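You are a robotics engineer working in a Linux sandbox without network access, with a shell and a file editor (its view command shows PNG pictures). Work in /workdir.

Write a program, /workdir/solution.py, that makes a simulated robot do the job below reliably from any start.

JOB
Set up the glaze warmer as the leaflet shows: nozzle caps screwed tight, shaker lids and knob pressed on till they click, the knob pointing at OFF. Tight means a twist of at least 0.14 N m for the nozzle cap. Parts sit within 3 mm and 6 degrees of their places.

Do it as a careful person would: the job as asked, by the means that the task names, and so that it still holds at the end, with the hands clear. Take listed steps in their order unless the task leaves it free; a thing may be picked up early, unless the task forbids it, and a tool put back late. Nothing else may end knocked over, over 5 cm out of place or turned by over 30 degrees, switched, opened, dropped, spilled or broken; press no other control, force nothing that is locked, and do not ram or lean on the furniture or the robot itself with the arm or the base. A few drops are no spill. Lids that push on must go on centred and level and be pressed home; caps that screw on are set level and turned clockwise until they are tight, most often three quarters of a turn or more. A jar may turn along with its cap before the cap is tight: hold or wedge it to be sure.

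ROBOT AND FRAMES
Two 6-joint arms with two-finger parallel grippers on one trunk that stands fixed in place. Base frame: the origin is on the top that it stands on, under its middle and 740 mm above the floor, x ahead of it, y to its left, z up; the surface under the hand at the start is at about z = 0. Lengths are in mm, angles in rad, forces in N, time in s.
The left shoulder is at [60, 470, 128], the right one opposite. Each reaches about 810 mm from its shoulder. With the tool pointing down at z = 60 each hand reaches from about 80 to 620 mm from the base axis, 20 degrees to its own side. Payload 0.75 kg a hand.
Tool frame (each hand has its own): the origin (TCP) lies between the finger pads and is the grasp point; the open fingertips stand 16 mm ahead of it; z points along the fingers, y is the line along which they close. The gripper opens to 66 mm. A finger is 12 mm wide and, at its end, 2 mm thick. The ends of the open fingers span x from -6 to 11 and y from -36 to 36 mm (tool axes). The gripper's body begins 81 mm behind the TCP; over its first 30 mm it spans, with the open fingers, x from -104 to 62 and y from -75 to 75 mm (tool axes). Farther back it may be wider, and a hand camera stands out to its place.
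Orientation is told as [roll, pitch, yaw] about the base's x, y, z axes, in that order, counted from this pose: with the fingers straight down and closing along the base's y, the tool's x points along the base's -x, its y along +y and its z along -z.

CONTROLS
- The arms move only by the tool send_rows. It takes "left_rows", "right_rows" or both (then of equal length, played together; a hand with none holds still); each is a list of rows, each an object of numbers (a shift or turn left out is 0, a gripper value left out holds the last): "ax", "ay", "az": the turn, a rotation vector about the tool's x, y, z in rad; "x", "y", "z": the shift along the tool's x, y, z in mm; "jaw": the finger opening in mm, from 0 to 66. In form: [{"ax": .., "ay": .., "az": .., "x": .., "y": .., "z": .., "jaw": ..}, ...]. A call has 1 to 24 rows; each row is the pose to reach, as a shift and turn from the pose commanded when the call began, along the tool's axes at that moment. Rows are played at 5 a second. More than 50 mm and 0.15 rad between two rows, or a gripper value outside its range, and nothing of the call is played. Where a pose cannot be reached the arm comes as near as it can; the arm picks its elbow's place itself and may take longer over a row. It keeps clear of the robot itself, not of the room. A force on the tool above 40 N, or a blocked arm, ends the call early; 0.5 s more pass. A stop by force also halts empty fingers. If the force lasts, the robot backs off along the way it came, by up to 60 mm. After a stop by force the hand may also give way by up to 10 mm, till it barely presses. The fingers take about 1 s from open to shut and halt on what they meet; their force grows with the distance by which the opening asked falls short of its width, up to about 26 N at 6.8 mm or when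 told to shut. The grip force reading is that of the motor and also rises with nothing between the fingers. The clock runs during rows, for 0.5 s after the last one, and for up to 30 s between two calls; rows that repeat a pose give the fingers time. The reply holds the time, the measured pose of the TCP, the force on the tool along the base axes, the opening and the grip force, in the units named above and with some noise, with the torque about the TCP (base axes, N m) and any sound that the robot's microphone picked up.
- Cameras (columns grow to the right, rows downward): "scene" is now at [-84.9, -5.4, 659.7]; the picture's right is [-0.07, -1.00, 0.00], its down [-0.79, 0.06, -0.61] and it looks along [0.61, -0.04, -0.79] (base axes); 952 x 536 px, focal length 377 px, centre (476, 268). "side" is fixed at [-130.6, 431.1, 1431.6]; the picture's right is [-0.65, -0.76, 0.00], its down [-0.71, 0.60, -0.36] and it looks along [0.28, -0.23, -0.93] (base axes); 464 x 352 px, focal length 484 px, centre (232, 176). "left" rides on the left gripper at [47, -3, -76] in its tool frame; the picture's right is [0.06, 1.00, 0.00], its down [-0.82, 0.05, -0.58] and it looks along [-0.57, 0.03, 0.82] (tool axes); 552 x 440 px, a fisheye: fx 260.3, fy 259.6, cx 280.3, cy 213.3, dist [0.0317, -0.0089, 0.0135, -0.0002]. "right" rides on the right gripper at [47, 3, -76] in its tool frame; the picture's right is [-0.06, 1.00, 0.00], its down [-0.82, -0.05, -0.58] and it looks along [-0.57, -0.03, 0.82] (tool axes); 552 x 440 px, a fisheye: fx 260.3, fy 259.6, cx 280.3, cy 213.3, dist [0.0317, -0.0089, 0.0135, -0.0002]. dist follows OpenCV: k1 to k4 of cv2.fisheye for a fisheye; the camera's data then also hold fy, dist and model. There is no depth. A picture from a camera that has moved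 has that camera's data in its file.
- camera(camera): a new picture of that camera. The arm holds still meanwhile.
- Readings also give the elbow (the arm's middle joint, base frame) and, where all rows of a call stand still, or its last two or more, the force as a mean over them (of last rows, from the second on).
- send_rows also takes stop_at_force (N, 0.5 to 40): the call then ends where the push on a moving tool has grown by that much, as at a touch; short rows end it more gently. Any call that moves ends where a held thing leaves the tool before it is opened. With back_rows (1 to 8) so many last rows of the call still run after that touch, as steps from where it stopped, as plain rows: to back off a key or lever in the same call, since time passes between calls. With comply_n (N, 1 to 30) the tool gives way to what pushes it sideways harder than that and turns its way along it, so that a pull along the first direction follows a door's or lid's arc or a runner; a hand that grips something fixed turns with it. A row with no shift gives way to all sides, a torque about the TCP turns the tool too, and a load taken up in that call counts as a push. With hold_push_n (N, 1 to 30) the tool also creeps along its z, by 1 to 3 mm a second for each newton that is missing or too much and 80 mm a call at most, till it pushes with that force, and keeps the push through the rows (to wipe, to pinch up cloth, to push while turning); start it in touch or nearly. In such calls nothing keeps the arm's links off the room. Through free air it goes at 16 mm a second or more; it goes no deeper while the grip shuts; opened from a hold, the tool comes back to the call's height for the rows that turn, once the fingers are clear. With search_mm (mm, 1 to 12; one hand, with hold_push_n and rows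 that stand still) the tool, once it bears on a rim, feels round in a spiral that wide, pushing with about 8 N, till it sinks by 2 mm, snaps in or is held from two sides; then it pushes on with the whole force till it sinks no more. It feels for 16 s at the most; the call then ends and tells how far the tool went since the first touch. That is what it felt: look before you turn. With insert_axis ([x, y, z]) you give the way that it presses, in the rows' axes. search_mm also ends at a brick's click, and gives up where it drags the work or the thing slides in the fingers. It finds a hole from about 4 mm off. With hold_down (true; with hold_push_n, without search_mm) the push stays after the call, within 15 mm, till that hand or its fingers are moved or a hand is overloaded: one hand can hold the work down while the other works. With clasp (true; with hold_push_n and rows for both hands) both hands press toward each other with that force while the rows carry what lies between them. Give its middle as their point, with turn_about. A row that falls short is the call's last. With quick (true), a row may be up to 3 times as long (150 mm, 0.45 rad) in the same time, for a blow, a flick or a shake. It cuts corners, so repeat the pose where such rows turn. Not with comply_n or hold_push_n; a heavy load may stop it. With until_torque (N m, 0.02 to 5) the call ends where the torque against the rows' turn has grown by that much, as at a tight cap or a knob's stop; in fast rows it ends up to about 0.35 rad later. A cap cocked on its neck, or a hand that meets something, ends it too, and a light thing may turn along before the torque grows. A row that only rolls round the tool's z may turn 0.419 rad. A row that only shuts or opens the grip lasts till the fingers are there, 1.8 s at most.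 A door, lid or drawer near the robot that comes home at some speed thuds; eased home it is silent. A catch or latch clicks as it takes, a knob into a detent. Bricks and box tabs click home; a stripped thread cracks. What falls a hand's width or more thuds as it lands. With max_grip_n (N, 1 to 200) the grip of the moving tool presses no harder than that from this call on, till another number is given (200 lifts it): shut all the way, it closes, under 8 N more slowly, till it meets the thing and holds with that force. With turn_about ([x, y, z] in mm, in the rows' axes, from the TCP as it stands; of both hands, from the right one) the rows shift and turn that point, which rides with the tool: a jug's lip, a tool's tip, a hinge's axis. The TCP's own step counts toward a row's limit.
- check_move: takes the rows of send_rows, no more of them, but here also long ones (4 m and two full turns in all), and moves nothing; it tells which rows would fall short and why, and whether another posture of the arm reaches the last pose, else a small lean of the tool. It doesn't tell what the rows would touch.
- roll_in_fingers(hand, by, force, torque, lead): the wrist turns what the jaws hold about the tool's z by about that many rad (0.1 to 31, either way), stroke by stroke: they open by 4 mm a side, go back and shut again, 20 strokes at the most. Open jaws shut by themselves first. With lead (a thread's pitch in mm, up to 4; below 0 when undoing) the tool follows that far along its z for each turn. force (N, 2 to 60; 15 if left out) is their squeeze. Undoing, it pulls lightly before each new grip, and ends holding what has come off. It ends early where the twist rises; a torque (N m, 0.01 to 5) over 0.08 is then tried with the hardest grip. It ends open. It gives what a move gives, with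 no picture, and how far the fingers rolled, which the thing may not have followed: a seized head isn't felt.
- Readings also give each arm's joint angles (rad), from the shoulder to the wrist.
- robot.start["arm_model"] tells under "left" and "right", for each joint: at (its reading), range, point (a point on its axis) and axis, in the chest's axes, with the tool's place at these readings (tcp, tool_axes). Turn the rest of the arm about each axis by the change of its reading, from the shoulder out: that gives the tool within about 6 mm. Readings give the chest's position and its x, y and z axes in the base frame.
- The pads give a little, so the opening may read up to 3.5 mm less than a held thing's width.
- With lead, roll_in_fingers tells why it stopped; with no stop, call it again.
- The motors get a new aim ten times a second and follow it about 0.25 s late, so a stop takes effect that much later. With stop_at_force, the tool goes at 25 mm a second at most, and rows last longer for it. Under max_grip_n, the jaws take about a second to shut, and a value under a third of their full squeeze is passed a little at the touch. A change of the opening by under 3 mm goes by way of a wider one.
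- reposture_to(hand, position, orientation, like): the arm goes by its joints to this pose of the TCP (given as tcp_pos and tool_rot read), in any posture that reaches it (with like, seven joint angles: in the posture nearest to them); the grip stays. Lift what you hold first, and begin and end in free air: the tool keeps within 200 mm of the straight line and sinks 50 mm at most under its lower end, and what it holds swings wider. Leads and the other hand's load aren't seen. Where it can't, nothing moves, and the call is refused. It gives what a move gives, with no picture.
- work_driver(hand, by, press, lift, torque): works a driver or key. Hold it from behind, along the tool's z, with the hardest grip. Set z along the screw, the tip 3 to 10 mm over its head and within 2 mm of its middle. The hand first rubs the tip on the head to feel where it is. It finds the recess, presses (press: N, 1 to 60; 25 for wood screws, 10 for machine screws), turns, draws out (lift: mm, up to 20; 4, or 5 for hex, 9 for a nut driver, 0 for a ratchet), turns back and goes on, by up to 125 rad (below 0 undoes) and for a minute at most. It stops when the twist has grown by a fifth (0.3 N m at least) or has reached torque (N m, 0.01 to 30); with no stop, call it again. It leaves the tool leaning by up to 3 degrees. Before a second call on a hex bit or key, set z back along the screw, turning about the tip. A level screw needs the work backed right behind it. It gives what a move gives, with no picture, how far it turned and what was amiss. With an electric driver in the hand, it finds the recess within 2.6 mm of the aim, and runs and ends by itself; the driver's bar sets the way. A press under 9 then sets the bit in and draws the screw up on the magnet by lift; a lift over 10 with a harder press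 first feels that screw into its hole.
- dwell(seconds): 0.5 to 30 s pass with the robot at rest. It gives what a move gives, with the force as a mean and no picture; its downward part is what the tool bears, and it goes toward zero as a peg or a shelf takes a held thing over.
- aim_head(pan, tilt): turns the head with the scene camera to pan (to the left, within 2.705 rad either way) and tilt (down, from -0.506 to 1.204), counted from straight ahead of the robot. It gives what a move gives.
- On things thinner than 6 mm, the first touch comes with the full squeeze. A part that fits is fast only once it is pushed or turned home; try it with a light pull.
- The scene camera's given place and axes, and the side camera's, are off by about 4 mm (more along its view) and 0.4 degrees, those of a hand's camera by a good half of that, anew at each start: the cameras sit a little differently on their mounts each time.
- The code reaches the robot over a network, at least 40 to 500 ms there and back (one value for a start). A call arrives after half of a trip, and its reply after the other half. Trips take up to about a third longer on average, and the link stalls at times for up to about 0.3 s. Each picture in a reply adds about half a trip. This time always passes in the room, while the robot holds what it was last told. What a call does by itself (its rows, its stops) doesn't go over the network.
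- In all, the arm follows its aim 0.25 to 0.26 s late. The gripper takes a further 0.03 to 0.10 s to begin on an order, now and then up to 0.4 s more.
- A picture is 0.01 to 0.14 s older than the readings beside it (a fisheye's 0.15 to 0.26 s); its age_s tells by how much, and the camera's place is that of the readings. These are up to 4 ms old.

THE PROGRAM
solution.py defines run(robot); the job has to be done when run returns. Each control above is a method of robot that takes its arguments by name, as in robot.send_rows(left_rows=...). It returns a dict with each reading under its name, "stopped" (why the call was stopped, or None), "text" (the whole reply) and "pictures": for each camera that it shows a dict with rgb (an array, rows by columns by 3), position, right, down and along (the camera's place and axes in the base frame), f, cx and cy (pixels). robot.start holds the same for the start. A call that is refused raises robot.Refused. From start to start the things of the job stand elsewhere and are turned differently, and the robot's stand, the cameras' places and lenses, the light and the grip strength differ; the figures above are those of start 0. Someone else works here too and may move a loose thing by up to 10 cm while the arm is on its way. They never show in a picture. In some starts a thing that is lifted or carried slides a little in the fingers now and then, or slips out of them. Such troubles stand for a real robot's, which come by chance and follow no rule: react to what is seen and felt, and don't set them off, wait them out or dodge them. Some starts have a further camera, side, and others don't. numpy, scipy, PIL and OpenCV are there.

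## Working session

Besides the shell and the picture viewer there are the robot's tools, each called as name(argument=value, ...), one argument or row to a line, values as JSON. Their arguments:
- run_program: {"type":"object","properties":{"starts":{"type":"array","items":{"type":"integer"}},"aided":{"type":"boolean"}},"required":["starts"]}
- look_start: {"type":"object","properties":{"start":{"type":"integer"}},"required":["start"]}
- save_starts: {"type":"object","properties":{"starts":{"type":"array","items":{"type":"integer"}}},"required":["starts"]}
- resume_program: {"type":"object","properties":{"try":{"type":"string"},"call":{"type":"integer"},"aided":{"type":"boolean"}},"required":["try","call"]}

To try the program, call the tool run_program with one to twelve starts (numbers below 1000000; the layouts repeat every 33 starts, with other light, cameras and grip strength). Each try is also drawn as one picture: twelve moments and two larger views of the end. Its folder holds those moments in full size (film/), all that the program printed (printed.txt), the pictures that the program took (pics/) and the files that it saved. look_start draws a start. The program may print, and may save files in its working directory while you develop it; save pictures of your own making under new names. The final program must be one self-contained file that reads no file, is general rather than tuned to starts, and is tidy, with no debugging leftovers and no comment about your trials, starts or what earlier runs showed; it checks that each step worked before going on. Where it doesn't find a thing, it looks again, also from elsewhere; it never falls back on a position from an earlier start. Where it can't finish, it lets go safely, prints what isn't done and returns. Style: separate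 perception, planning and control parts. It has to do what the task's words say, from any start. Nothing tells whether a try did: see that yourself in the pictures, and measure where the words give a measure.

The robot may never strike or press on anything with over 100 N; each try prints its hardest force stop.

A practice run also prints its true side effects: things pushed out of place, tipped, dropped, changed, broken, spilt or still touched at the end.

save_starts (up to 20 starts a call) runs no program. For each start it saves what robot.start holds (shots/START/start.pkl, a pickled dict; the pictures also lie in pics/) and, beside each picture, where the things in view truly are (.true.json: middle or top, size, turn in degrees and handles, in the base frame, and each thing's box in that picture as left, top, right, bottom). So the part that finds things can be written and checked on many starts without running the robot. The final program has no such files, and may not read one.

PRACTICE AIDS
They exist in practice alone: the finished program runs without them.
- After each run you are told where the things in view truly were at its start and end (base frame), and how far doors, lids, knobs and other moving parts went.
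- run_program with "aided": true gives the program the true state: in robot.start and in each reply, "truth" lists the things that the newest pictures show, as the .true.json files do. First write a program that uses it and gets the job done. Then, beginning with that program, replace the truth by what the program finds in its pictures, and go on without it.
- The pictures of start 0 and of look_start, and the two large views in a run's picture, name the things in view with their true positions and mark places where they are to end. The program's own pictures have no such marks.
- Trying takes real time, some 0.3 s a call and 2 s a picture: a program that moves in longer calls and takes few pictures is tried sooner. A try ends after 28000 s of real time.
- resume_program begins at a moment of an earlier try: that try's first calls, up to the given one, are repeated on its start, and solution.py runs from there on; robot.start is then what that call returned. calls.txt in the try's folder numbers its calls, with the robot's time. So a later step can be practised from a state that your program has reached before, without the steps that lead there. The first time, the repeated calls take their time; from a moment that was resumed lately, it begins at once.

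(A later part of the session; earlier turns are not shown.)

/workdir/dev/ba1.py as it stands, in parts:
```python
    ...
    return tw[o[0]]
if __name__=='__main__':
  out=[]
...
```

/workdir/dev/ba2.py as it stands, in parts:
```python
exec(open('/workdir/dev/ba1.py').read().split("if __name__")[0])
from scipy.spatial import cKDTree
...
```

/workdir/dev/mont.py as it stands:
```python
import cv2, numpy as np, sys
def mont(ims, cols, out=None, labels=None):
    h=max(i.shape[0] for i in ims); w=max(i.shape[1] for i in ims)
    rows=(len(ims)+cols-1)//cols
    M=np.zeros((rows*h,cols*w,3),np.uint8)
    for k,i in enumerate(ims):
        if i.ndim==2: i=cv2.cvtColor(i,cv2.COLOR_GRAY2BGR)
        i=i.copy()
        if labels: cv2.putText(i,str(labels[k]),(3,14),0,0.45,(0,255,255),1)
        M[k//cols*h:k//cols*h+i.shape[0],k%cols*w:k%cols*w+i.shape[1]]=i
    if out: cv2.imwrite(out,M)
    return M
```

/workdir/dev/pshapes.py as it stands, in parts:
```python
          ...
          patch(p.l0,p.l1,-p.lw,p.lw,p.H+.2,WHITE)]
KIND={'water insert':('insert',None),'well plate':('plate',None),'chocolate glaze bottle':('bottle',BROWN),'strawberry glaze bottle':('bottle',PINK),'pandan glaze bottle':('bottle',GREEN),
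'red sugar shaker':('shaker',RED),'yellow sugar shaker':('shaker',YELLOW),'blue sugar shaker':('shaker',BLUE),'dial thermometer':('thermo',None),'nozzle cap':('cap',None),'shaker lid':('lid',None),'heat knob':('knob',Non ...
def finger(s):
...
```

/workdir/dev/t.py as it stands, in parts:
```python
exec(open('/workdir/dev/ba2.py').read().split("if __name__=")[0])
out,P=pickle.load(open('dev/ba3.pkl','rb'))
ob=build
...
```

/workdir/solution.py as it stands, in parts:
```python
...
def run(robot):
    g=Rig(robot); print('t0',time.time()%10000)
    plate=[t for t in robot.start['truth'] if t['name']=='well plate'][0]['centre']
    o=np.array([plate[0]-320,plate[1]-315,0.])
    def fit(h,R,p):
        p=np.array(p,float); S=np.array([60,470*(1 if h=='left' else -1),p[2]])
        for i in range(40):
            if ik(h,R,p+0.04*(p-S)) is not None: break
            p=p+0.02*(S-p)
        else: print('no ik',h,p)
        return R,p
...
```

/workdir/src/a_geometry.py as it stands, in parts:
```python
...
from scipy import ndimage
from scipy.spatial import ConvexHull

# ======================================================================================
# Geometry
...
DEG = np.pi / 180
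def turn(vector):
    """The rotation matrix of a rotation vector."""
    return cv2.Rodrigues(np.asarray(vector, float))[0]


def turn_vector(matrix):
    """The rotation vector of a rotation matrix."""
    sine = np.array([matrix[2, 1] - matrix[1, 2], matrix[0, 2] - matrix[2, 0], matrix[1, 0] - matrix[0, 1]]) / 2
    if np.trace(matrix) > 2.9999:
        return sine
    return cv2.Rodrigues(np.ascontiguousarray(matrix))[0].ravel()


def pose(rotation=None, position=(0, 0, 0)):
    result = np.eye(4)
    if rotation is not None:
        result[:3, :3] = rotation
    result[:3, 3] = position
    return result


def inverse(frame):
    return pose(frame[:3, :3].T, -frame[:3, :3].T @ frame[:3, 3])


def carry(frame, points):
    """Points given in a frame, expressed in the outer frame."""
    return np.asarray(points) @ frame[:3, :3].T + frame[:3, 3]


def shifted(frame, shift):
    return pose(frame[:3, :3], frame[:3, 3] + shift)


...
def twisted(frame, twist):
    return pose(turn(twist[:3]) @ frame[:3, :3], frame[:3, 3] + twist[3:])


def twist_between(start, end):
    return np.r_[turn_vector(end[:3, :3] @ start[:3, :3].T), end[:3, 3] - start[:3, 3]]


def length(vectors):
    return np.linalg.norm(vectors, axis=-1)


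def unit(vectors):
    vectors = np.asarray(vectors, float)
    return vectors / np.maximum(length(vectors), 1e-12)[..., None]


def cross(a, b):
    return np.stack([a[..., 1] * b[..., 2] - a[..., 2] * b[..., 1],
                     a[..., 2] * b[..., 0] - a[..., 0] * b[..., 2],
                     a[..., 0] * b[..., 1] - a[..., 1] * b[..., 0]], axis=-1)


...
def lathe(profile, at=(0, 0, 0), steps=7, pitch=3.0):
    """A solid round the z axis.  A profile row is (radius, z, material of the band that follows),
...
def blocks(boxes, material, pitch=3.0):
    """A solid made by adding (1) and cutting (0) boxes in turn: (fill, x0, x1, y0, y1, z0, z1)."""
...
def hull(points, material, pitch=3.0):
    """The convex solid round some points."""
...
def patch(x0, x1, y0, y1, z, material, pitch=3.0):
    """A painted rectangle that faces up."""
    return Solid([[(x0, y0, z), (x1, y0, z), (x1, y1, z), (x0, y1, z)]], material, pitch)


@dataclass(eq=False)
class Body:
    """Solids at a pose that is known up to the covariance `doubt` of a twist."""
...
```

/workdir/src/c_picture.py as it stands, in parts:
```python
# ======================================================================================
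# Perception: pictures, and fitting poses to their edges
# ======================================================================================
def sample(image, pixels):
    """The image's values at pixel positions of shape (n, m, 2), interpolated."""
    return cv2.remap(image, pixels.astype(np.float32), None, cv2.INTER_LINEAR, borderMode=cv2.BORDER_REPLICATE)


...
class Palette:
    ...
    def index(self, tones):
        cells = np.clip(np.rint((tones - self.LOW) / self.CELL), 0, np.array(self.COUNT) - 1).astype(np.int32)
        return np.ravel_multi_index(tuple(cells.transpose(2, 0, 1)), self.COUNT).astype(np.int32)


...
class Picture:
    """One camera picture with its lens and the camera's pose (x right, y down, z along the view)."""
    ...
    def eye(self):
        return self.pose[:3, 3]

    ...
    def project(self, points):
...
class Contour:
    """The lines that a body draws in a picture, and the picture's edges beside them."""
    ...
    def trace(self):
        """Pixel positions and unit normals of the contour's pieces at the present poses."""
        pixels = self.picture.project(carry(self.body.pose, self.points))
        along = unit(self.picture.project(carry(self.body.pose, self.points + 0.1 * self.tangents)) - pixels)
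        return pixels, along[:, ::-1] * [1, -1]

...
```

View /workdir/v/a.png

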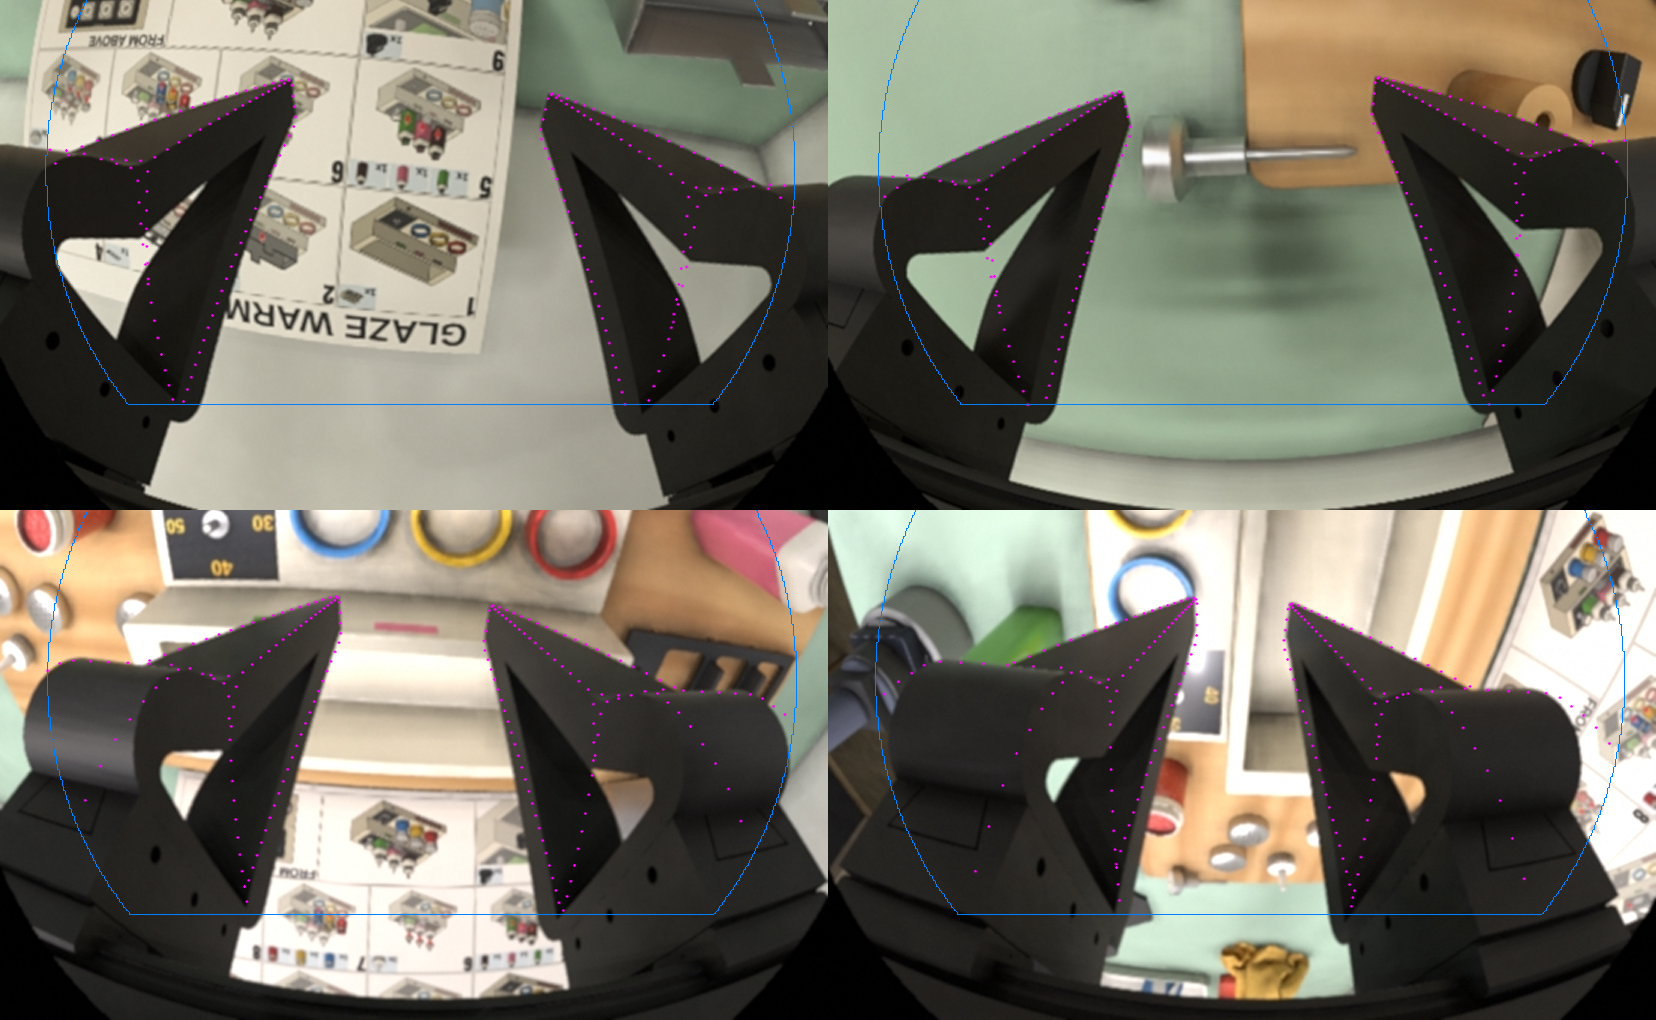

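```bash
cd /workdir && cat > dev/fing.py <<'E'
exec(open('/workdir/dev/ba1.py').read().split("if __name__=")[0])
from scipy.optimize import least_squares
out,P=pickle.load(open('dev/ba3.pkl','rb'))
def segs(v):
    ox,oy,a,y1,b,y0,hx,hy,z=v
    return np.array([[(a,y1,z),(ox,oy,-33)],[(a,y0,z),(b,y0,z)],[(b,y0,z),(hx,hy,-55)]])
v0=np.array([19,22,9.6,2,0,0,-21,5,16.]); TS=[np.linspace(.08,.6,10),np.linspace(.25,.75,4),np.linspace(.08,.9,14)]
D=[]; keys=[]
for run,B,pics,tr in out:
    for p in pics[2:]:
        if p.cam=='scene' or p.gap<15: continue
        if (run,p.cam) not in keys: keys.append((run,p.cam))
        p.mount=inverse(p.tool)@p.given; p.g=cv2.GaussianBlur(p.rgb.astype('f4').mean(2),(0,0),.7); D.append((keys.index((run,p.cam)),p))
for k in range(len(keys)):
    ps=[p for j,p in D if j==k]; m=np.mean([p.mount[:3,3] for p in ps],0); print(keys[k],m,np.std([p.mount[:3,3] for p in ps],0),np.std([turn_vector(p.mount[:3,:3]@ps[0].mount[:3,:3].T) for p in ps],0)/DEG) if k<4 else 0
    for p in ps: p.mount=pose(ps[0].mount[:3,:3],m)
def pts(p,v,e):
    p.pose=twisted(p.mount,e); S=segs(v); U=[];N=[]
    for s in(-1,1):
        for (a,b),t,sg in zip(S,TS,(1,-1,-1)):
            f=lambda t:p.project(((a+t[:,None]*(b-a))+[0,p.gap/2,0])*[1,s,1]); u=f(t); d=unit(f(t+.01)-u); U.append(u); N.append(d[:,::-1]*[1,-1]*s*sg)
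    return np.vstack(U),np.vstack(N)
x=np.r_[v0,np.zeros(6*len(keys))]; sd=np.r_[[.25*DEG]*3,2,2,2]
for reach in(16,10,5,3):
    E=[]
    for k,p in D:
        u,n=pts(p,x[:9],x[9+6*k:15+6*k]*sd); st=np.arange(-reach,reach+.1,.25); g=sample(p.g,u[:,None]+st[:,None]*n[:,None]); d=g[:,4:]-g[:,:-4]
        dark=np.c_[g[:,:1].repeat(8,1),g[:,:-12]]<60; i=(d*dark).argmax(1); E.append((u+st[2:-2][i,None]*n,n*((d*dark).max(1)>12)[:,None]))
    def res(x): return np.concatenate([((pts(p,x[:9],x[9+6*k:15+6*k]*sd)[0]-e)*n).sum(1) for (k,p),(e,n) in zip(D,E)]+[x[9:]*.5,[(x[8]-16)*.5]])
    S=np.zeros((len(res(x)),len(x)),bool); S[:,:9]=1
    for i,(k,p) in enumerate(D): S[56*i:56*i+56,9+6*k:15+6*k]=1
    S[-len(x)+8:-1,9:]=np.eye(len(x)-9)
    r=least_squares(res,x,loss='soft_l1',f_scale=.7,jac_sparsity=S,max_nfev=40); x=r.x; print(x[:9],np.median(abs(r.fun)))
e=x[9:].reshape(-1,6)*sd/np.r_[DEG,DEG,DEG,1,1,1]; print(e.mean(0),e.std(0))
E
OMP_NUM_THREADS=1 python3 dev/fing.py
```

```text
('runs/003_start0', 'left') [ 47.61  -3.08 -74.82] [0.58 0.55 0.46] [0.06 0.07 0.03]
('runs/003_start0', 'right') [ 46.63   2.91 -75.28] [0.12 0.28 0.05] [0.02 0.03 0.04]
('runs/004_start1', 'left') [ 47.59  -2.83 -74.44] [0.27 0.31 0.06] [0.01 0.01 0.02]
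('runs/004_start1', 'right') [ 46.32   2.71 -75.7 ] [0.26 0.29 0.28] [0.02 0.05 0.04]
[ 18.93  24.43   9.09   1.77  -0.77   0.08 -26.99   7.27  17.46] 0.16872761943008308
[ 18.82  24.     8.93   1.43  -1.08   0.12 -27.44   7.38  17.43] 0.16984111454577022
[ 18.59  23.96   8.69   2.04  -1.08  -0.02 -27.62   7.36  17.02] 0.17721020655376996
[ 18.75  23.13   8.6    2.19  -1.17  -0.   -27.64   7.36  17.05] 0.17379572847752342
[-0.11 -0.01 -0.03  0.05  0.22 -0.31] [0.2  0.23 0.14 1.78 1.58 1.95]
```

```bash
cd /workdir
python3 - <<'E'
col=open('/workdir/dev/colours.py').read()
open('/workdir/src/b_colours.py','w').write('''

# ======================================================================================
# Models: colours, parts, warmer and robot
# ======================================================================================

TABLE, WOOD, CREAM, WHITE, STEEL, BLACK, BROWN, PINK, GREEN, RED, YELLOW, BLUE, PAN, UNKNOWN = range(14)
GROUND_TONES = np.array([(5.05, -0.125, 0.13), (4.92, 0.22, 0.345)])

# Each material is a mix of tones: material, share, three means and three deviations (see tones_of).
'''+col)
E
cat > src/b_models.py <<'E'

DOWN = np.diag([-1.0, 1.0, -1.0])
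PINCH = np.array([3.7, 0.0, 11.0])
FULL_GAP = 66.0
FISHEYE_CIRCLE = 280
EDGE_SLOPE = 0.05


@dataclass(eq=False)
class Grip:
    """A way to hold a part: the tool's pose in the part's frame, the width held, and a penalty."""
    pose: np.ndarray
    width: float
    cost: float


def grips(point, width, headings, tilts, cost=0.0):
    """Grips that pinch a part at `point`, from above and leaning to either side (degrees)."""
    rotations = [turn(Z * angle * DEG) @ turn(Y * tilt * DEG) @ DOWN
                 for angle in headings for tilt in sorted({*tilts, *np.negative(tilts)})]
    return [Grip(pose(rotation, point - rotation @ PINCH), width, cost) for rotation in rotations]


@dataclass(eq=False)
class Kind:
    """A sort of thing.  Its frame has the origin under its middle and z up as it is mounted."""
    name: str
    solids: list
    colour: int
    bounds: list                    # rounded boxes that enclose it: x0, x1, y0, y1, z0, z1, corner radius
    folds: int = 1                  # how many turns about z leave it as it is; ROUND for all
    rests: tuple = ((0, 0),)        # how it can lie on a level top: tilt and spin in degrees
    grips: list = field(default_factory=list)
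    squat: bool = False             # whether it falls back onto its foot when let go at a slant

    def __post_init__(self):
        self.bounds = np.array(self.bounds, float)
        self.rests = [turn(Y * tilt * DEG) @ turn(Z * spin * DEG) for tilt, spin in self.rests]
        self.spins = np.array([pose(turn(Z * 2 * np.pi * k / self.folds)) for k in range(self.folds)])
        corners = np.vstack([solid.corners for solid in self.solids])
        self.centre = (corners.min(0) + corners.max(0)) / 2
        self.radius = length(corners - self.centre).max()
        self.shell = corners[ConvexHull(corners).vertices]
        self.skin, self.normals, self.materials, self.area = surface_samples(self.solids, 600)
        self.outside = np.r_[farthest_apart(self.shell, 32), self.skin[:64]]


ROUND = 24
LEANS = (0, 15, 30, 45, 60, 75, 90)

INSERT = Kind(
    "water insert",
    [blocks([(1, -111, 111, -37, 37, 0, 62), (1, -17, 17, -37, 37, 0, 85.5),
             (0, -109, 109, -35, 35, 55, 85.5), (0, -105, 105, -35, 35, 3, 85.5)], PAN, 4.1)],
    PAN, [(-112, 112, -38, 38, 0, 63, 0), (-17, 17, 34, 38, 0, 86, 0), (-17, 17, -38, -34, 0, 86, 0)], folds=2,
    grips=grips((0, 36.5, 72), 3, (0, 180), (0, 12, 24)))

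PLATE = Kind(
    "well plate",
    [blocks([(1, -107.5, 107.5, -33.5, 33.5, 0, 3), (0, 86, 92, -3, 3, 0, 3)]
            + [(0, x - 21.7, x + 21.7, -21.7, 21.7, 0, 3) for x in (-75, -15, 45)]
            + [(1, x - 2.5, x + 2.5, -18, 18, 0, 21.5) for x in (-45, 15)], BLACK, 4.1)],
    BLACK, [(-108, 108, -34, 34, 0, 4, 0), (-48, -42, -18, 18, 0, 22, 0), (12, 18, -18, 18, 0, 22, 0)],
    grips=grips((15, 0, 12), 5, (90, 270), (0, 12, 24)))


def bottle(name, colour):
    profile = [(0, 0, colour), (9, 0, colour, 12, 12), (9, 82.2, WHITE, 12, 12), (9, 93, WHITE, 12, 12),
               (16.2, 103.7, WHITE), (12.2, 105, WHITE), (12.2, 117, WHITE), (9.1, 117, colour), (0, 116, colour)]
    return Kind(f"{name} bottle", [lathe(profile, steps=5)], colour,
                [(-21, 21, -21, 21, 0, 102, 9), (-13, 13, -13, 13, 0, 118, 13)], folds=4, rests=((0, 0), (90, 0)),
                grips=grips((0, 0, 84), 42, (0,), LEANS[:3]) + grips((0, 0, 66), 42, (0,), LEANS[2:]))


def shaker(name, colour):
    profile = [(0, 0, colour), (19.9, 0, colour), (19.9, 43.2, WHITE), (19.9, 52.5, WHITE), (18.5, 54, WHITE),
               (18.5, 59.3, WHITE), (15.6, 59.3, colour), (0, 58.5, colour)]
    return Kind(f"{name} shaker", [lathe(profile)], colour, [(-20, 20, -20, 20, 0, 60, 20)], folds=ROUND,
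                rests=((0, 0), (90, 0)), grips=grips((0, 0, 36), 40, (0,), LEANS))


BOTTLES = [bottle("chocolate", BROWN), bottle("strawberry", PINK), bottle("pandan", GREEN)]
SHAKERS = [shaker("red", RED), shaker("yellow", YELLOW), shaker("blue", BLUE)]

CAP = Kind(
    "nozzle cap",
    [lathe([(r, z, WHITE) for r, z in
            ((0, 14), (13.5, 14), (13.5, 0), (16.2, 0), (16.2, 16), (5.6, 17), (2.2, 42), (0, 42))])],
    WHITE, [(-16.5, 16.5, -16.5, 16.5, 0, 17, 16.5), (-5, 5, -5, 5, 0, 42, 5)], folds=ROUND,
    rests=((0, 0), (90, 0), (117, 0)), grips=grips((0, 0, 9), 32.6, (0,), LEANS + (7,)), squat=True)

LID = Kind(
    "shaker lid",
    [lathe([(r, z, STEEL) for r, z in ((0, 0), (21.5, 0), (21.5, 13), (19, 14.5), (0, 16))])],
    STEEL, [(-21.5, 21.5, -21.5, 21.5, 0, 16, 21.5)], folds=ROUND,
    grips=grips((0, 0, 8.5), 43, (0,), LEANS[:4]), squat=True)

THERMOMETER = Kind(
    "thermometer",
    [lathe([(r, z, STEEL) for r, z in
            ((0, 0), (2.5, 4), (2.5, 42), (7, 42), (7, 65), (16.5, 65), (16.5, 77), (0, 77))], steps=6)],
    STEEL, [(-16.5, 16.5, -16.5, 16.5, 65, 77, 16.5), (-7, 7, -7, 7, 42, 65, 7), (-3, 3, -3, 3, 0, 42, 3)],
    folds=ROUND, rests=((77.5, 0),), grips=grips((0, 0, 70.5), 33, (0,), LEANS + (38,)))

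KNOB = Kind(
    "heat knob",
    [lathe([(0, 0, BLACK), (16, 0, BLACK), (16, 5, BLACK), (0, 5, BLACK)]),
     hull([(x, y, z) for x, y in ((-14.8, -6.2), (-14.8, 6.2), (8.3, -6.2), (8.3, 6.2), (18.4, 0))
           for z in (5, 20.8)], BLACK),
     patch(1.8, 16.2, -1.5, 1.5, 21, WHITE)],
    BLACK, [(-16, 16, -16, 16, 0, 6, 16), (-15, 19, -6.5, 6.5, 0, 21, 3)], rests=((0, 0), (121, 90), (121, -90)),
    grips=grips((0, 0, 13), 12.4, (0, 180), LEANS) + grips((0, 0, 5), 32, (0, 40, 140, 180, 220, 320), LEANS[2:], 2),
    squat=True)

BOARD_TOP, DECK_TOP, WARMER_TOP = 12.0, 42.0, 90.0

WARMER = Kind(
    "warmer",
    [blocks([(1, -89.8, 89.8, -134.7, 134.7, BOARD_TOP, DECK_TOP), (1, -5.7, 89.8, -134.7, 134.7, BOARD_TOP, WARMER_TOP),
             (0, 3.7, 80.3, -112.8, 112.8, 34, WARMER_TOP)], CREAM, 4),
     *[lathe([(24.5, DECK_TOP, colour), (24.5, 53.2, colour), (20.8, 53.2, colour), (20.8, DECK_TOP, colour)], (-53, y, 0))
       for y, colour in ((98, RED), (38, YELLOW), (-22, BLUE))],
     patch(-86, -10, -126.8, -57.1, DECK_TOP + 0.4, BLACK),
     lathe([(7.9, DECK_TOP, STEEL), (7.9, 45, STEEL), (2.5, 45, STEEL), (2.5, 55, STEEL), (0, 55, STEEL)], (-44, -92, 0), 4),
     lathe([(10, 0, WOOD, 144.6, 409.6), (10, BOARD_TOP, WOOD, 144.6, 409.6), (0, BOARD_TOP, WOOD)], (50, 0, 0), 3, 7.3),
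     lathe([(12, BOARD_TOP, WOOD), (12, 58, WOOD), (3.5, 58, BLACK), (0, 58, BLACK)], (170, -330, 0), 5)],
    CREAM, [(-105, 205, -420, 420, 0, BOARD_TOP, 10), (-90, 90, -135, 135, 0, DECK_TOP, 0),
            (-6, 90, -135, 135, 0, WARMER_TOP, 0), (158, 182, -342, -318, 0, 58, 12), (-47, -41, -95, -89, 0, 55, 3),
            *[(-77.5, -28.5, y - 24.5, y + 24.5, 0, 53, 24.5) for y in (98, 38, -22)]])

LEAFLET = Kind(
    "leaflet", [hull([(x, y, z) for y in (-211, 211) for x, z in ((0, 0), (0, 304), (161, 88))], UNKNOWN, 6.1)],
    UNKNOWN, [(0, 160, -212, 212, 0, 305, 0)])
LEAFLET_POSE = pose(turn(Y * 0.5), (219, 0, 0))

# The table top, the wall to the left of the warmer and the wall behind it, in the warmer's frame.
TABLE_TOP = patch(-700, 420, -1200, 625, 0, TABLE, 500)
ROOM_BOUNDS = np.array([(-2e3, 2e3, -2e3, 2e3, -500, 0, 0), (-2e3, 2e3, 625, 2e3, 0, 2e3, 0), (420, 2e3, -2e3, 2e3, 0, 2e3, 0)])

# The finger on the tool's +y side, with y counted from its pad, as two convex pieces.
FINGER = [np.array([(8.6, 0, 16.5), (-1.2, 0, 16.5), (8.6, 2.2, 16.5), (-1.2, 2.2, 16.5),
                    (-27.5, 7.3, -55), (-21, 23, -55), (19, 23.3, -34), (19, 5, -34)]),
          np.array([(x, y, z) for y in (6, 24) for x, z in ((20, -36), (27, -47), (28, -57), (21, -82), (-17, -82), (-17, -55))])]
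# Pieces of a finger's silhouette in its hand's camera, each with the finger on its right.
FINGER_LINES = np.array([[(14.7, 14.8, -13.4), (9.4, 3.9, 12.6)], [(6.2, 0, 16.6), (1.2, 0, 16.6)],
                         [(-3.3, 0.6, 10.8), (-25, 6.6, -48.2)]])
# Boxes round the rest of the gripper in the tool's frame: rail, camera, bracket and motor.
GRIPPER_BOXES = [(-32, 32, -75, 75, -125, -81), (33, 62, -17, 17, -110, -66), (-104, -30, -30, 30, -150, -88),
                 (-40, 40, -42, 42, -215, -120)]
# The arms' feet and the head's mast, in the base frame.
ROBOT_BOUNDS = np.array([(-45, 170, 362, 578, 0, 25, 100), (-45, 170, -578, -362, 0, 25, 100),
                         (-15, 135, 395, 545, 0, 165, 75), (-15, 135, -545, -395, 0, 165, 75),
                         (-55, 55, -55, 55, 0, 70, 55), (-130, 25, -28, 28, 0, 750, 25)])


class Chain:
    """The kinematics of one arm: waist, shoulder, elbow, forearm roll, wrist pitch and wrist roll."""
    UPPER, CRANK, FORE, HAND = 305.85, 0.19595, 300.0, 199.74
    LOW = np.array([-2.9, -1.7, 0.26, -2.6, 0.25, -2.94])
    HIGH = np.array([2.9, 1.2, 2.9, 2.6, 2.16, 2.94])

    def __init__(self, shoulder):
        self.shoulder = np.asarray(shoulder, float)
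        self.sense = -np.sign(self.shoulder[1])

    def links(self, joints):
        """The tool's pose, the joints' axes, and a point on each axis."""
        waist, shoulder, elbow, roll, pitch, wrist = np.moveaxis(joints, -1, 0)
        base = about(2, self.sense * waist)
        forearm = base @ about(1, shoulder + elbow) @ about(2, self.sense * roll)
        tool = forearm @ about(1, pitch) @ about(2, self.sense * wrist)
        middle = self.shoulder + self.UPPER * (base @ about(1, shoulder + self.CRANK))[..., 2]
        end = middle + self.FORE * forearm[..., 2]
        axes = [self.sense * base[..., 2], base[..., 1], base[..., 1],
                self.sense * forearm[..., 2], forearm[..., 1], self.sense * tool[..., 2]]
        start = np.broadcast_to(self.shoulder, end.shape)
        return pose(tool, end + self.HAND * tool[..., 2]), np.stack(axes, -2), np.stack([start, start, middle, end, end, end], -2)

    def forward(self, joints):
        return self.links(joints)[0]

    def jacobian(self, joints, point=None):
        """The twist about `point` (or the tool's origin) per radian of each joint."""
        tool, axes, places = self.links(joints)
        return np.c_[axes, cross(axes, (tool[:3, 3] if point is None else point) - places)].T

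    def solve(self, tools):
        """Joint angles for tool poses.  Out of reach, the elbow's angle falls below its range."""
        reach = tools[..., :3, 3] - self.HAND * tools[..., :3, 2] - self.shoulder
        span = length(reach)
        waist = np.arctan2(reach[..., 1], reach[..., 0])
        bend = np.arccos(np.clip((span ** 2 - self.UPPER ** 2 - self.FORE ** 2) / (2 * self.UPPER * self.FORE), -1, 1))
        lean = np.arccos(reach[..., 2] / span) - np.arctan2(self.FORE * np.sin(bend), self.UPPER + self.FORE * np.cos(bend))
        rest = np.swapaxes(about(2, waist) @ about(1, lean + bend), -1, -2) @ tools[..., :3, :3]
        beyond = np.maximum(span - self.UPPER - self.FORE, 0) / 100
        return np.stack([self.sense * waist, lean - self.CRANK, bend + self.CRANK - beyond,
                         self.sense * np.arctan2(rest[..., 1, 2], rest[..., 0, 2]),
                         np.arccos(np.clip(rest[..., 2, 2], -1, 1)),
                         self.sense * np.arctan2(rest[..., 2, 1], -rest[..., 2, 0])], axis=-1)

    def slack(self, joints):
        """How far the joints are from their nearest limit; negative beyond it."""
        return np.minimum(joints - self.LOW, self.HIGH - joints).min(-1)
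E
python3 - <<'E'
p='/workdir/src/a_geometry.py'; s=open(p).read()
s=s.replace('''def pose(rotation=None, position=(0, 0, 0)):
    result = np.eye(4)
    if rotation is not None:
        result[:3, :3] = rotation
    result[:3, 3] = position
    return result
''','''def about(axis, angles):
    """Rotation matrices about a coordinate axis (0, 1 or 2)."""
    u, v = (axis + 1) % 3, (axis + 2) % 3
    result = np.zeros(np.shape(angles) + (3, 3))
    result[..., axis, axis] = 1
    result[..., u, u] = result[..., v, v] = np.cos(angles)
    result[..., v, u] = np.sin(angles)
    result[..., u, v] = -result[..., v, u]
    return result


def pose(rotation=np.eye(3), position=(0, 0, 0)):
    result = np.zeros(np.broadcast_shapes(np.shape(rotation)[:-2], np.shape(position)[:-1]) + (4, 4))
    result[..., :3, :3], result[..., :3, 3], result[..., 3, 3] = rotation, position, 1
    return result
''')
s=s.replace('''    """The rotation matrix of a rotation vector."""
    return cv2.Rodrigues(np.asarray(vector, float))[0]''','''    """The rotation matrix of a rotation vector, or a stack of them."""
    vector = np.asarray(vector, float)
    return cv2.Rodrigues(vector)[0] if vector.ndim == 1 else Rotation.from_rotvec(vector).as_matrix()''')
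s=s.replace("from scipy.spatial import ConvexHull\n","from scipy.spatial import ConvexHull\nfrom scipy.spatial.transform import Rotation\n")
s=s.replace('''    """Points given in a frame, expressed in the outer frame."""
    return np.asarray(points) @ frame[:3, :3].T + frame[:3, 3]''','''    """Points given in a frame (or in each of a stack of frames), expressed in the outer frame."""
    turned = np.asarray(points) @ np.swapaxes(frame[..., :3, :3], -1, -2)
    return turned + (frame[..., :3, 3] if np.ndim(points) == 1 else frame[..., None, :3, 3])''')
s=s.replace("return pose(frame[:3, :3], frame[:3, 3] + shift)","return pose(frame[..., :3, :3], frame[..., :3, 3] + shift)")
s=s.replace("return pose(turn(twist[:3]) @ frame[:3, :3], frame[:3, 3] + twist[3:])","return pose(turn(twist[..., :3]) @ frame[..., :3, :3], frame[..., :3, 3] + twist[..., 3:])")
s=s.replace('''@dataclass(eq=False)
class Body:''','''def surface_samples(solids, count):
    """Points spread evenly over solids, with their normals and materials, and the whole area."""
    faces = np.vstack([solid.faces for solid in solids])
    triangles = np.stack([faces[:, [0, 1, 2]], faces[:, [0, 2, 3]]], axis=1).reshape(-1, 3, 3)
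    sides = triangles[:, 1:] - triangles[:, :1]
    areas = np.cumsum(length(cross(sides[:, 0], sides[:, 1])) / 2)
    draws = (0.5 + np.outer(np.arange(count), [0.618034, 0.754878, 0.569840])) % 1
    chosen = np.searchsorted(areas, draws[:, 0] * areas[-1])
    shares = np.where(draws[:, 1:].sum(1, keepdims=True) > 1, 1 - draws[:, 1:], draws[:, 1:])
    return (triangles[chosen, 0] + np.einsum("ni,nij->nj", shares, sides[chosen]),
            np.vstack([solid.normals for solid in solids])[chosen // 2],
            np.concatenate([solid.materials for solid in solids])[chosen // 2], areas[-1])


def farthest_apart(points, count):
    chosen, distance = [0], np.inf
    for _ in range(min(count, len(points)) - 1):
        distance = np.minimum(distance, length(points - points[chosen[-1]]))
        chosen.append(distance.argmax())
    return points[chosen]


def footprint_distance(points, box):
    """Signed distance in x and y of points from a rounded box (x0, x1, y0, y1, z0, z1, corner radius)."""
    x = abs(points[..., 0] - (box[0] + box[1]) / 2) - ((box[1] - box[0]) / 2 - box[6])
    y = abs(points[..., 1] - (box[2] + box[3]) / 2) - ((box[3] - box[2]) / 2 - box[6])
    return np.sqrt(np.maximum(x, 0) ** 2 + np.maximum(y, 0) ** 2) + np.minimum(np.maximum(x, y), 0) - box[6]


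def box_distance(points, box):
    """Signed distance of points from a rounded box."""
    side = footprint_distance(points, box)
    level = abs(points[..., 2] - (box[4] + box[5]) / 2) - (box[5] - box[4]) / 2
    return np.sqrt(np.maximum(side, 0) ** 2 + np.maximum(level, 0) ** 2) + np.minimum(np.maximum(side, level), 0)


@dataclass(eq=False)
class Body:''')
open(p,'w').write(s)
E
cat > dev/t.py <<'E'
import pickle,time
for f in 'a_geometry b_colours b_models c_picture'.split(): t=time.time(); exec(open(f'/workdir/src/{f}.py').read()); print(f,time.time()-t)
np.set_printoptions(precision=2,suppress=True,linewidth=200)
log=pickle.load(open('runs/004_start7/log.pkl','rb'))
for h,s in(('left',1),('right',-1)):
    c=Chain((60,470*s,128.1)); E=[];Q=[]
    for n,k,r in log:
        if h+'_tcp_pos' in r:
            a=r[h+'_tool_rot']; T=pose(turn(Z*a[2])@turn(Y*a[1])@turn(X*a[0])@DOWN,r[h+'_tcp_pos']); q=np.delete(r[h+'_joint angles'],2)
            E.append(np.r_[twist_between(c.forward(q),T)*[1e3,1e3,1e3,1,1,1],(c.solve(T)-q)*1e3]); Q.append(c.solve(T))
    print(np.mean(E,0),np.std(E,0)); z=np.exp(4096j*np.array(Q)).mean(0); print(abs(z),np.angle(z))
print([r['chest position'] for n,k,r in log[:8] if 'clock' in r])
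print({tuple(np.round(pickle.load(open(f'shots/{k}/start.pkl','rb'))['chest position'])) for k in range(33)})
E
OMP_NUM_THREADS=1 python3 dev/t.py
```

```text
a_geometry 1.2811293601989746
b_colours 0.0016307830810546875
b_models 0.38344717025756836
c_picture 0.9726929664611816
[-0.2  -0.68  1.2   0.09  0.   -0.07 -0.03 -0.12  0.39 -0.25 -0.95  1.22] [1.01 1.08 1.   0.25 0.19 0.25 0.76 0.83 0.94 0.85 0.95 0.95]
[0.1  0.1  0.07 0.22 0.1  0.12] [-2.91  2.91 -2.23 -3.13  1.24 -1.93]
[ 0.43 -0.75 -0.72  0.05  0.03 -0.01  0.16 -0.48  0.68 -0.21 -1.05  0.9 ] [1.03 1.04 0.89 0.22 0.21 0.31 0.67 0.84 1.11 0.91 1.03 1.07]
[0.03 0.11 0.09 0.26 0.14 0.06] [-0.77  0.15 -0.3   2.31  1.08 -2.63]
[[0.0, -0.0, 128.2], [0.0, -0.0, 128.2], [0.0, -0.0, 128.2], [0.0, -0.0, 128.2]]
{(np.float64(-0.0), np.float64(-0.0), np.float64(128.0))}
```

```bash
cd /workdir && cat > dev/lib.py <<'E'
import pickle,time,glob,sys
sys.path.insert(0,'/workdir/dev')
from mont import mont
for _f in sorted(glob.glob('/workdir/src/*.py')): exec(compile(open(_f).read(),_f,'exec'))
np.set_printoptions(precision=2,suppress=True,linewidth=200)
def tool_pose(r,h):
    a=r[h+'_tool_rot']; return pose(turn(Z*a[2])@turn(Y*a[1])@turn(X*a[0])@DOWN,r[h+'_tcp_pos'])
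def draw(pic,bodies,s=2,col=(255,0,255)):
    im=cv2.resize(pic.rgb[...,::-1],None,fx=s,fy=s,interpolation=cv2.INTER_CUBIC)
    for b in bodies:
        c=Contour(pic,b,bodies,2000)
        if len(c):
            for u in c.trace()[0]: cv2.circle(im,tuple(np.rint((u+.5)*s*16-8).astype(int)),8,col,-1,cv2.LINE_AA,4)
    cs,_=cv2.findContours(cv2.resize(pic.valid.astype('u1'),im.shape[1::-1],interpolation=0),cv2.RETR_LIST,cv2.CHAIN_APPROX_NONE); cv2.drawContours(im,cs,-1,(255,128,0),1)
    return im
E
cat > dev/t.py <<'E'
exec(open('dev/lib.py').read())
log=pickle.load(open('runs/004_start7/log.pkl','rb')); h='left'; c=Chain((60,470,128.15))
for i,(n,k,r) in enumerate(log):
    if n=='dwell': p=log[i-1][2]; print(i,'dwell',twist_between(tool_pose(p,h),tool_pose(r,h))*[1e3,1e3,1e3,1,1,1],1e3*np.subtract(r[h+'_joint angles'],p[h+'_joint angles']))
    if 'clock' in r: last=r
    if h in r['pictures']:
        p=Picture(r['pictures'][h]); m=inverse(tool_pose(last,h))@p.pose; m2=inverse(c.forward(np.delete(last[h+'_joint angles'],2)))@p.pose
        if i==0: m0=m; print(r['pictures'][h]['position'],r['pictures'][h]['right'])
        print(i,twist_between(m0,m)*[1e3,1e3,1e3,1,1,1],twist_between(m0,m2)*[1e3,1e3,1e3,1,1,1])
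E
OMP_NUM_THREADS=1 python3 dev/t.py
```

```text
[246.7 195.  386.2] [-0.06  1.    0.01]
0 [0. 0. 0. 0. 0. 0.] [ 0.89 -1.79 -0.99 -0.04 -0.17  0.24]
4 [ 1.89  0.31  2.35 -0.18 -0.13  0.07] [ 0.54 -1.02  2.84 -0.1  -0.42  0.2 ]
7 [ 2.14 -0.64 -1.45 -0.15 -0.03  0.16] [ 0.98 -1.1  -1.94 -0.31  0.07  0.48]
10 [ 0.19  0.73 -0.88 -0.48 -0.45  0.09] [ 0.75 -0.75 -2.27 -0.41 -0.33  0.33]
21 dwell [ 0.   0.   0.   0.3 -0.2  0.2] [ 0.  0.  0. -2.  0.  0.  0.]
30 dwell [ 0.   0.   0.   0.3 -0.2  0.2] [ 0.  1.  0. -2.  0.  0.  0.]
46 dwell [ 3.86 -1.04 -0.93  0.6   0.1   0.6 ] [ 2.  2.  0. -3. -3.  2.  0.]
55 dwell [-0.28 -0.96  0.    0.2  -0.3   0.3 ] [ 2.  0.  0. -2.  0.  0.  0.]
64 [ 1.65  1.52 -0.43 -0.22 -0.57 -0.06] [ 1.05 -0.39 -1.12 -0.08 -0.53  0.04]
66 [ 0.87  0.74 -0.56 -0.29 -0.32  0.23] [ 1.02 -1.12 -1.21 -0.39 -0.39  0.09]
68 [ 0.34  0.79 -0.39 -0.07 -0.52 -0.13] [ 0.48  1.15  0.96  0.09 -1.08  0.32]
70 [ 1.25 -0.58 -0.51  0.03 -0.18  0.21] [ 0.88 -0.73 -1.1  -0.16 -0.37  0.46]
72 [ 0.02  1.11 -0.92 -0.19 -0.58  0.1 ] [ 0.56 -0.08  0.4  -0.15 -0.74  0.67]
74 [ 1.2   0.08 -0.72 -0.04 -0.48 -0.05] [ 0.15  0.71  0.3   0.09 -0.57  0.17]
76 [ 0.57  0.33 -0.85  0.1  -0.5  -0.01] [ 0.8  -0.74 -1.5   0.02 -0.17  0.17]
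78 [ 0.93 -1.56 -0.63 -0.11  0.13  0.11] [ 1.44 -1.68 -1.59  0.22 -0.09  0.14]
80 [-0.12  0.84 -0.11 -0.11 -0.99 -0.24] [-0.53  0.85 -2.63 -0.32 -0.57 -0.06]
82 [ 1.51  1.45  0.28 -1.01 -0.31 -0.34] [ 1.81 -0.04  0.17 -0.9  -0.31  0.04]
84 [ 1.64  0.31  1.13  0.27 -0.63 -0.45] [ 1.56 -0.67 -0.73  0.31 -0.69 -0.31]
86 [ 0.95  1.34  0.16 -0.1  -0.92 -0.52] [-1.49  0.71 -1.3   0.25 -1.13 -0.29]
88 [ 0.43  0.67  0.05 -0.04 -0.28  0.11] [ 0.4   1.98  0.83  0.11 -0.36  0.36]
```

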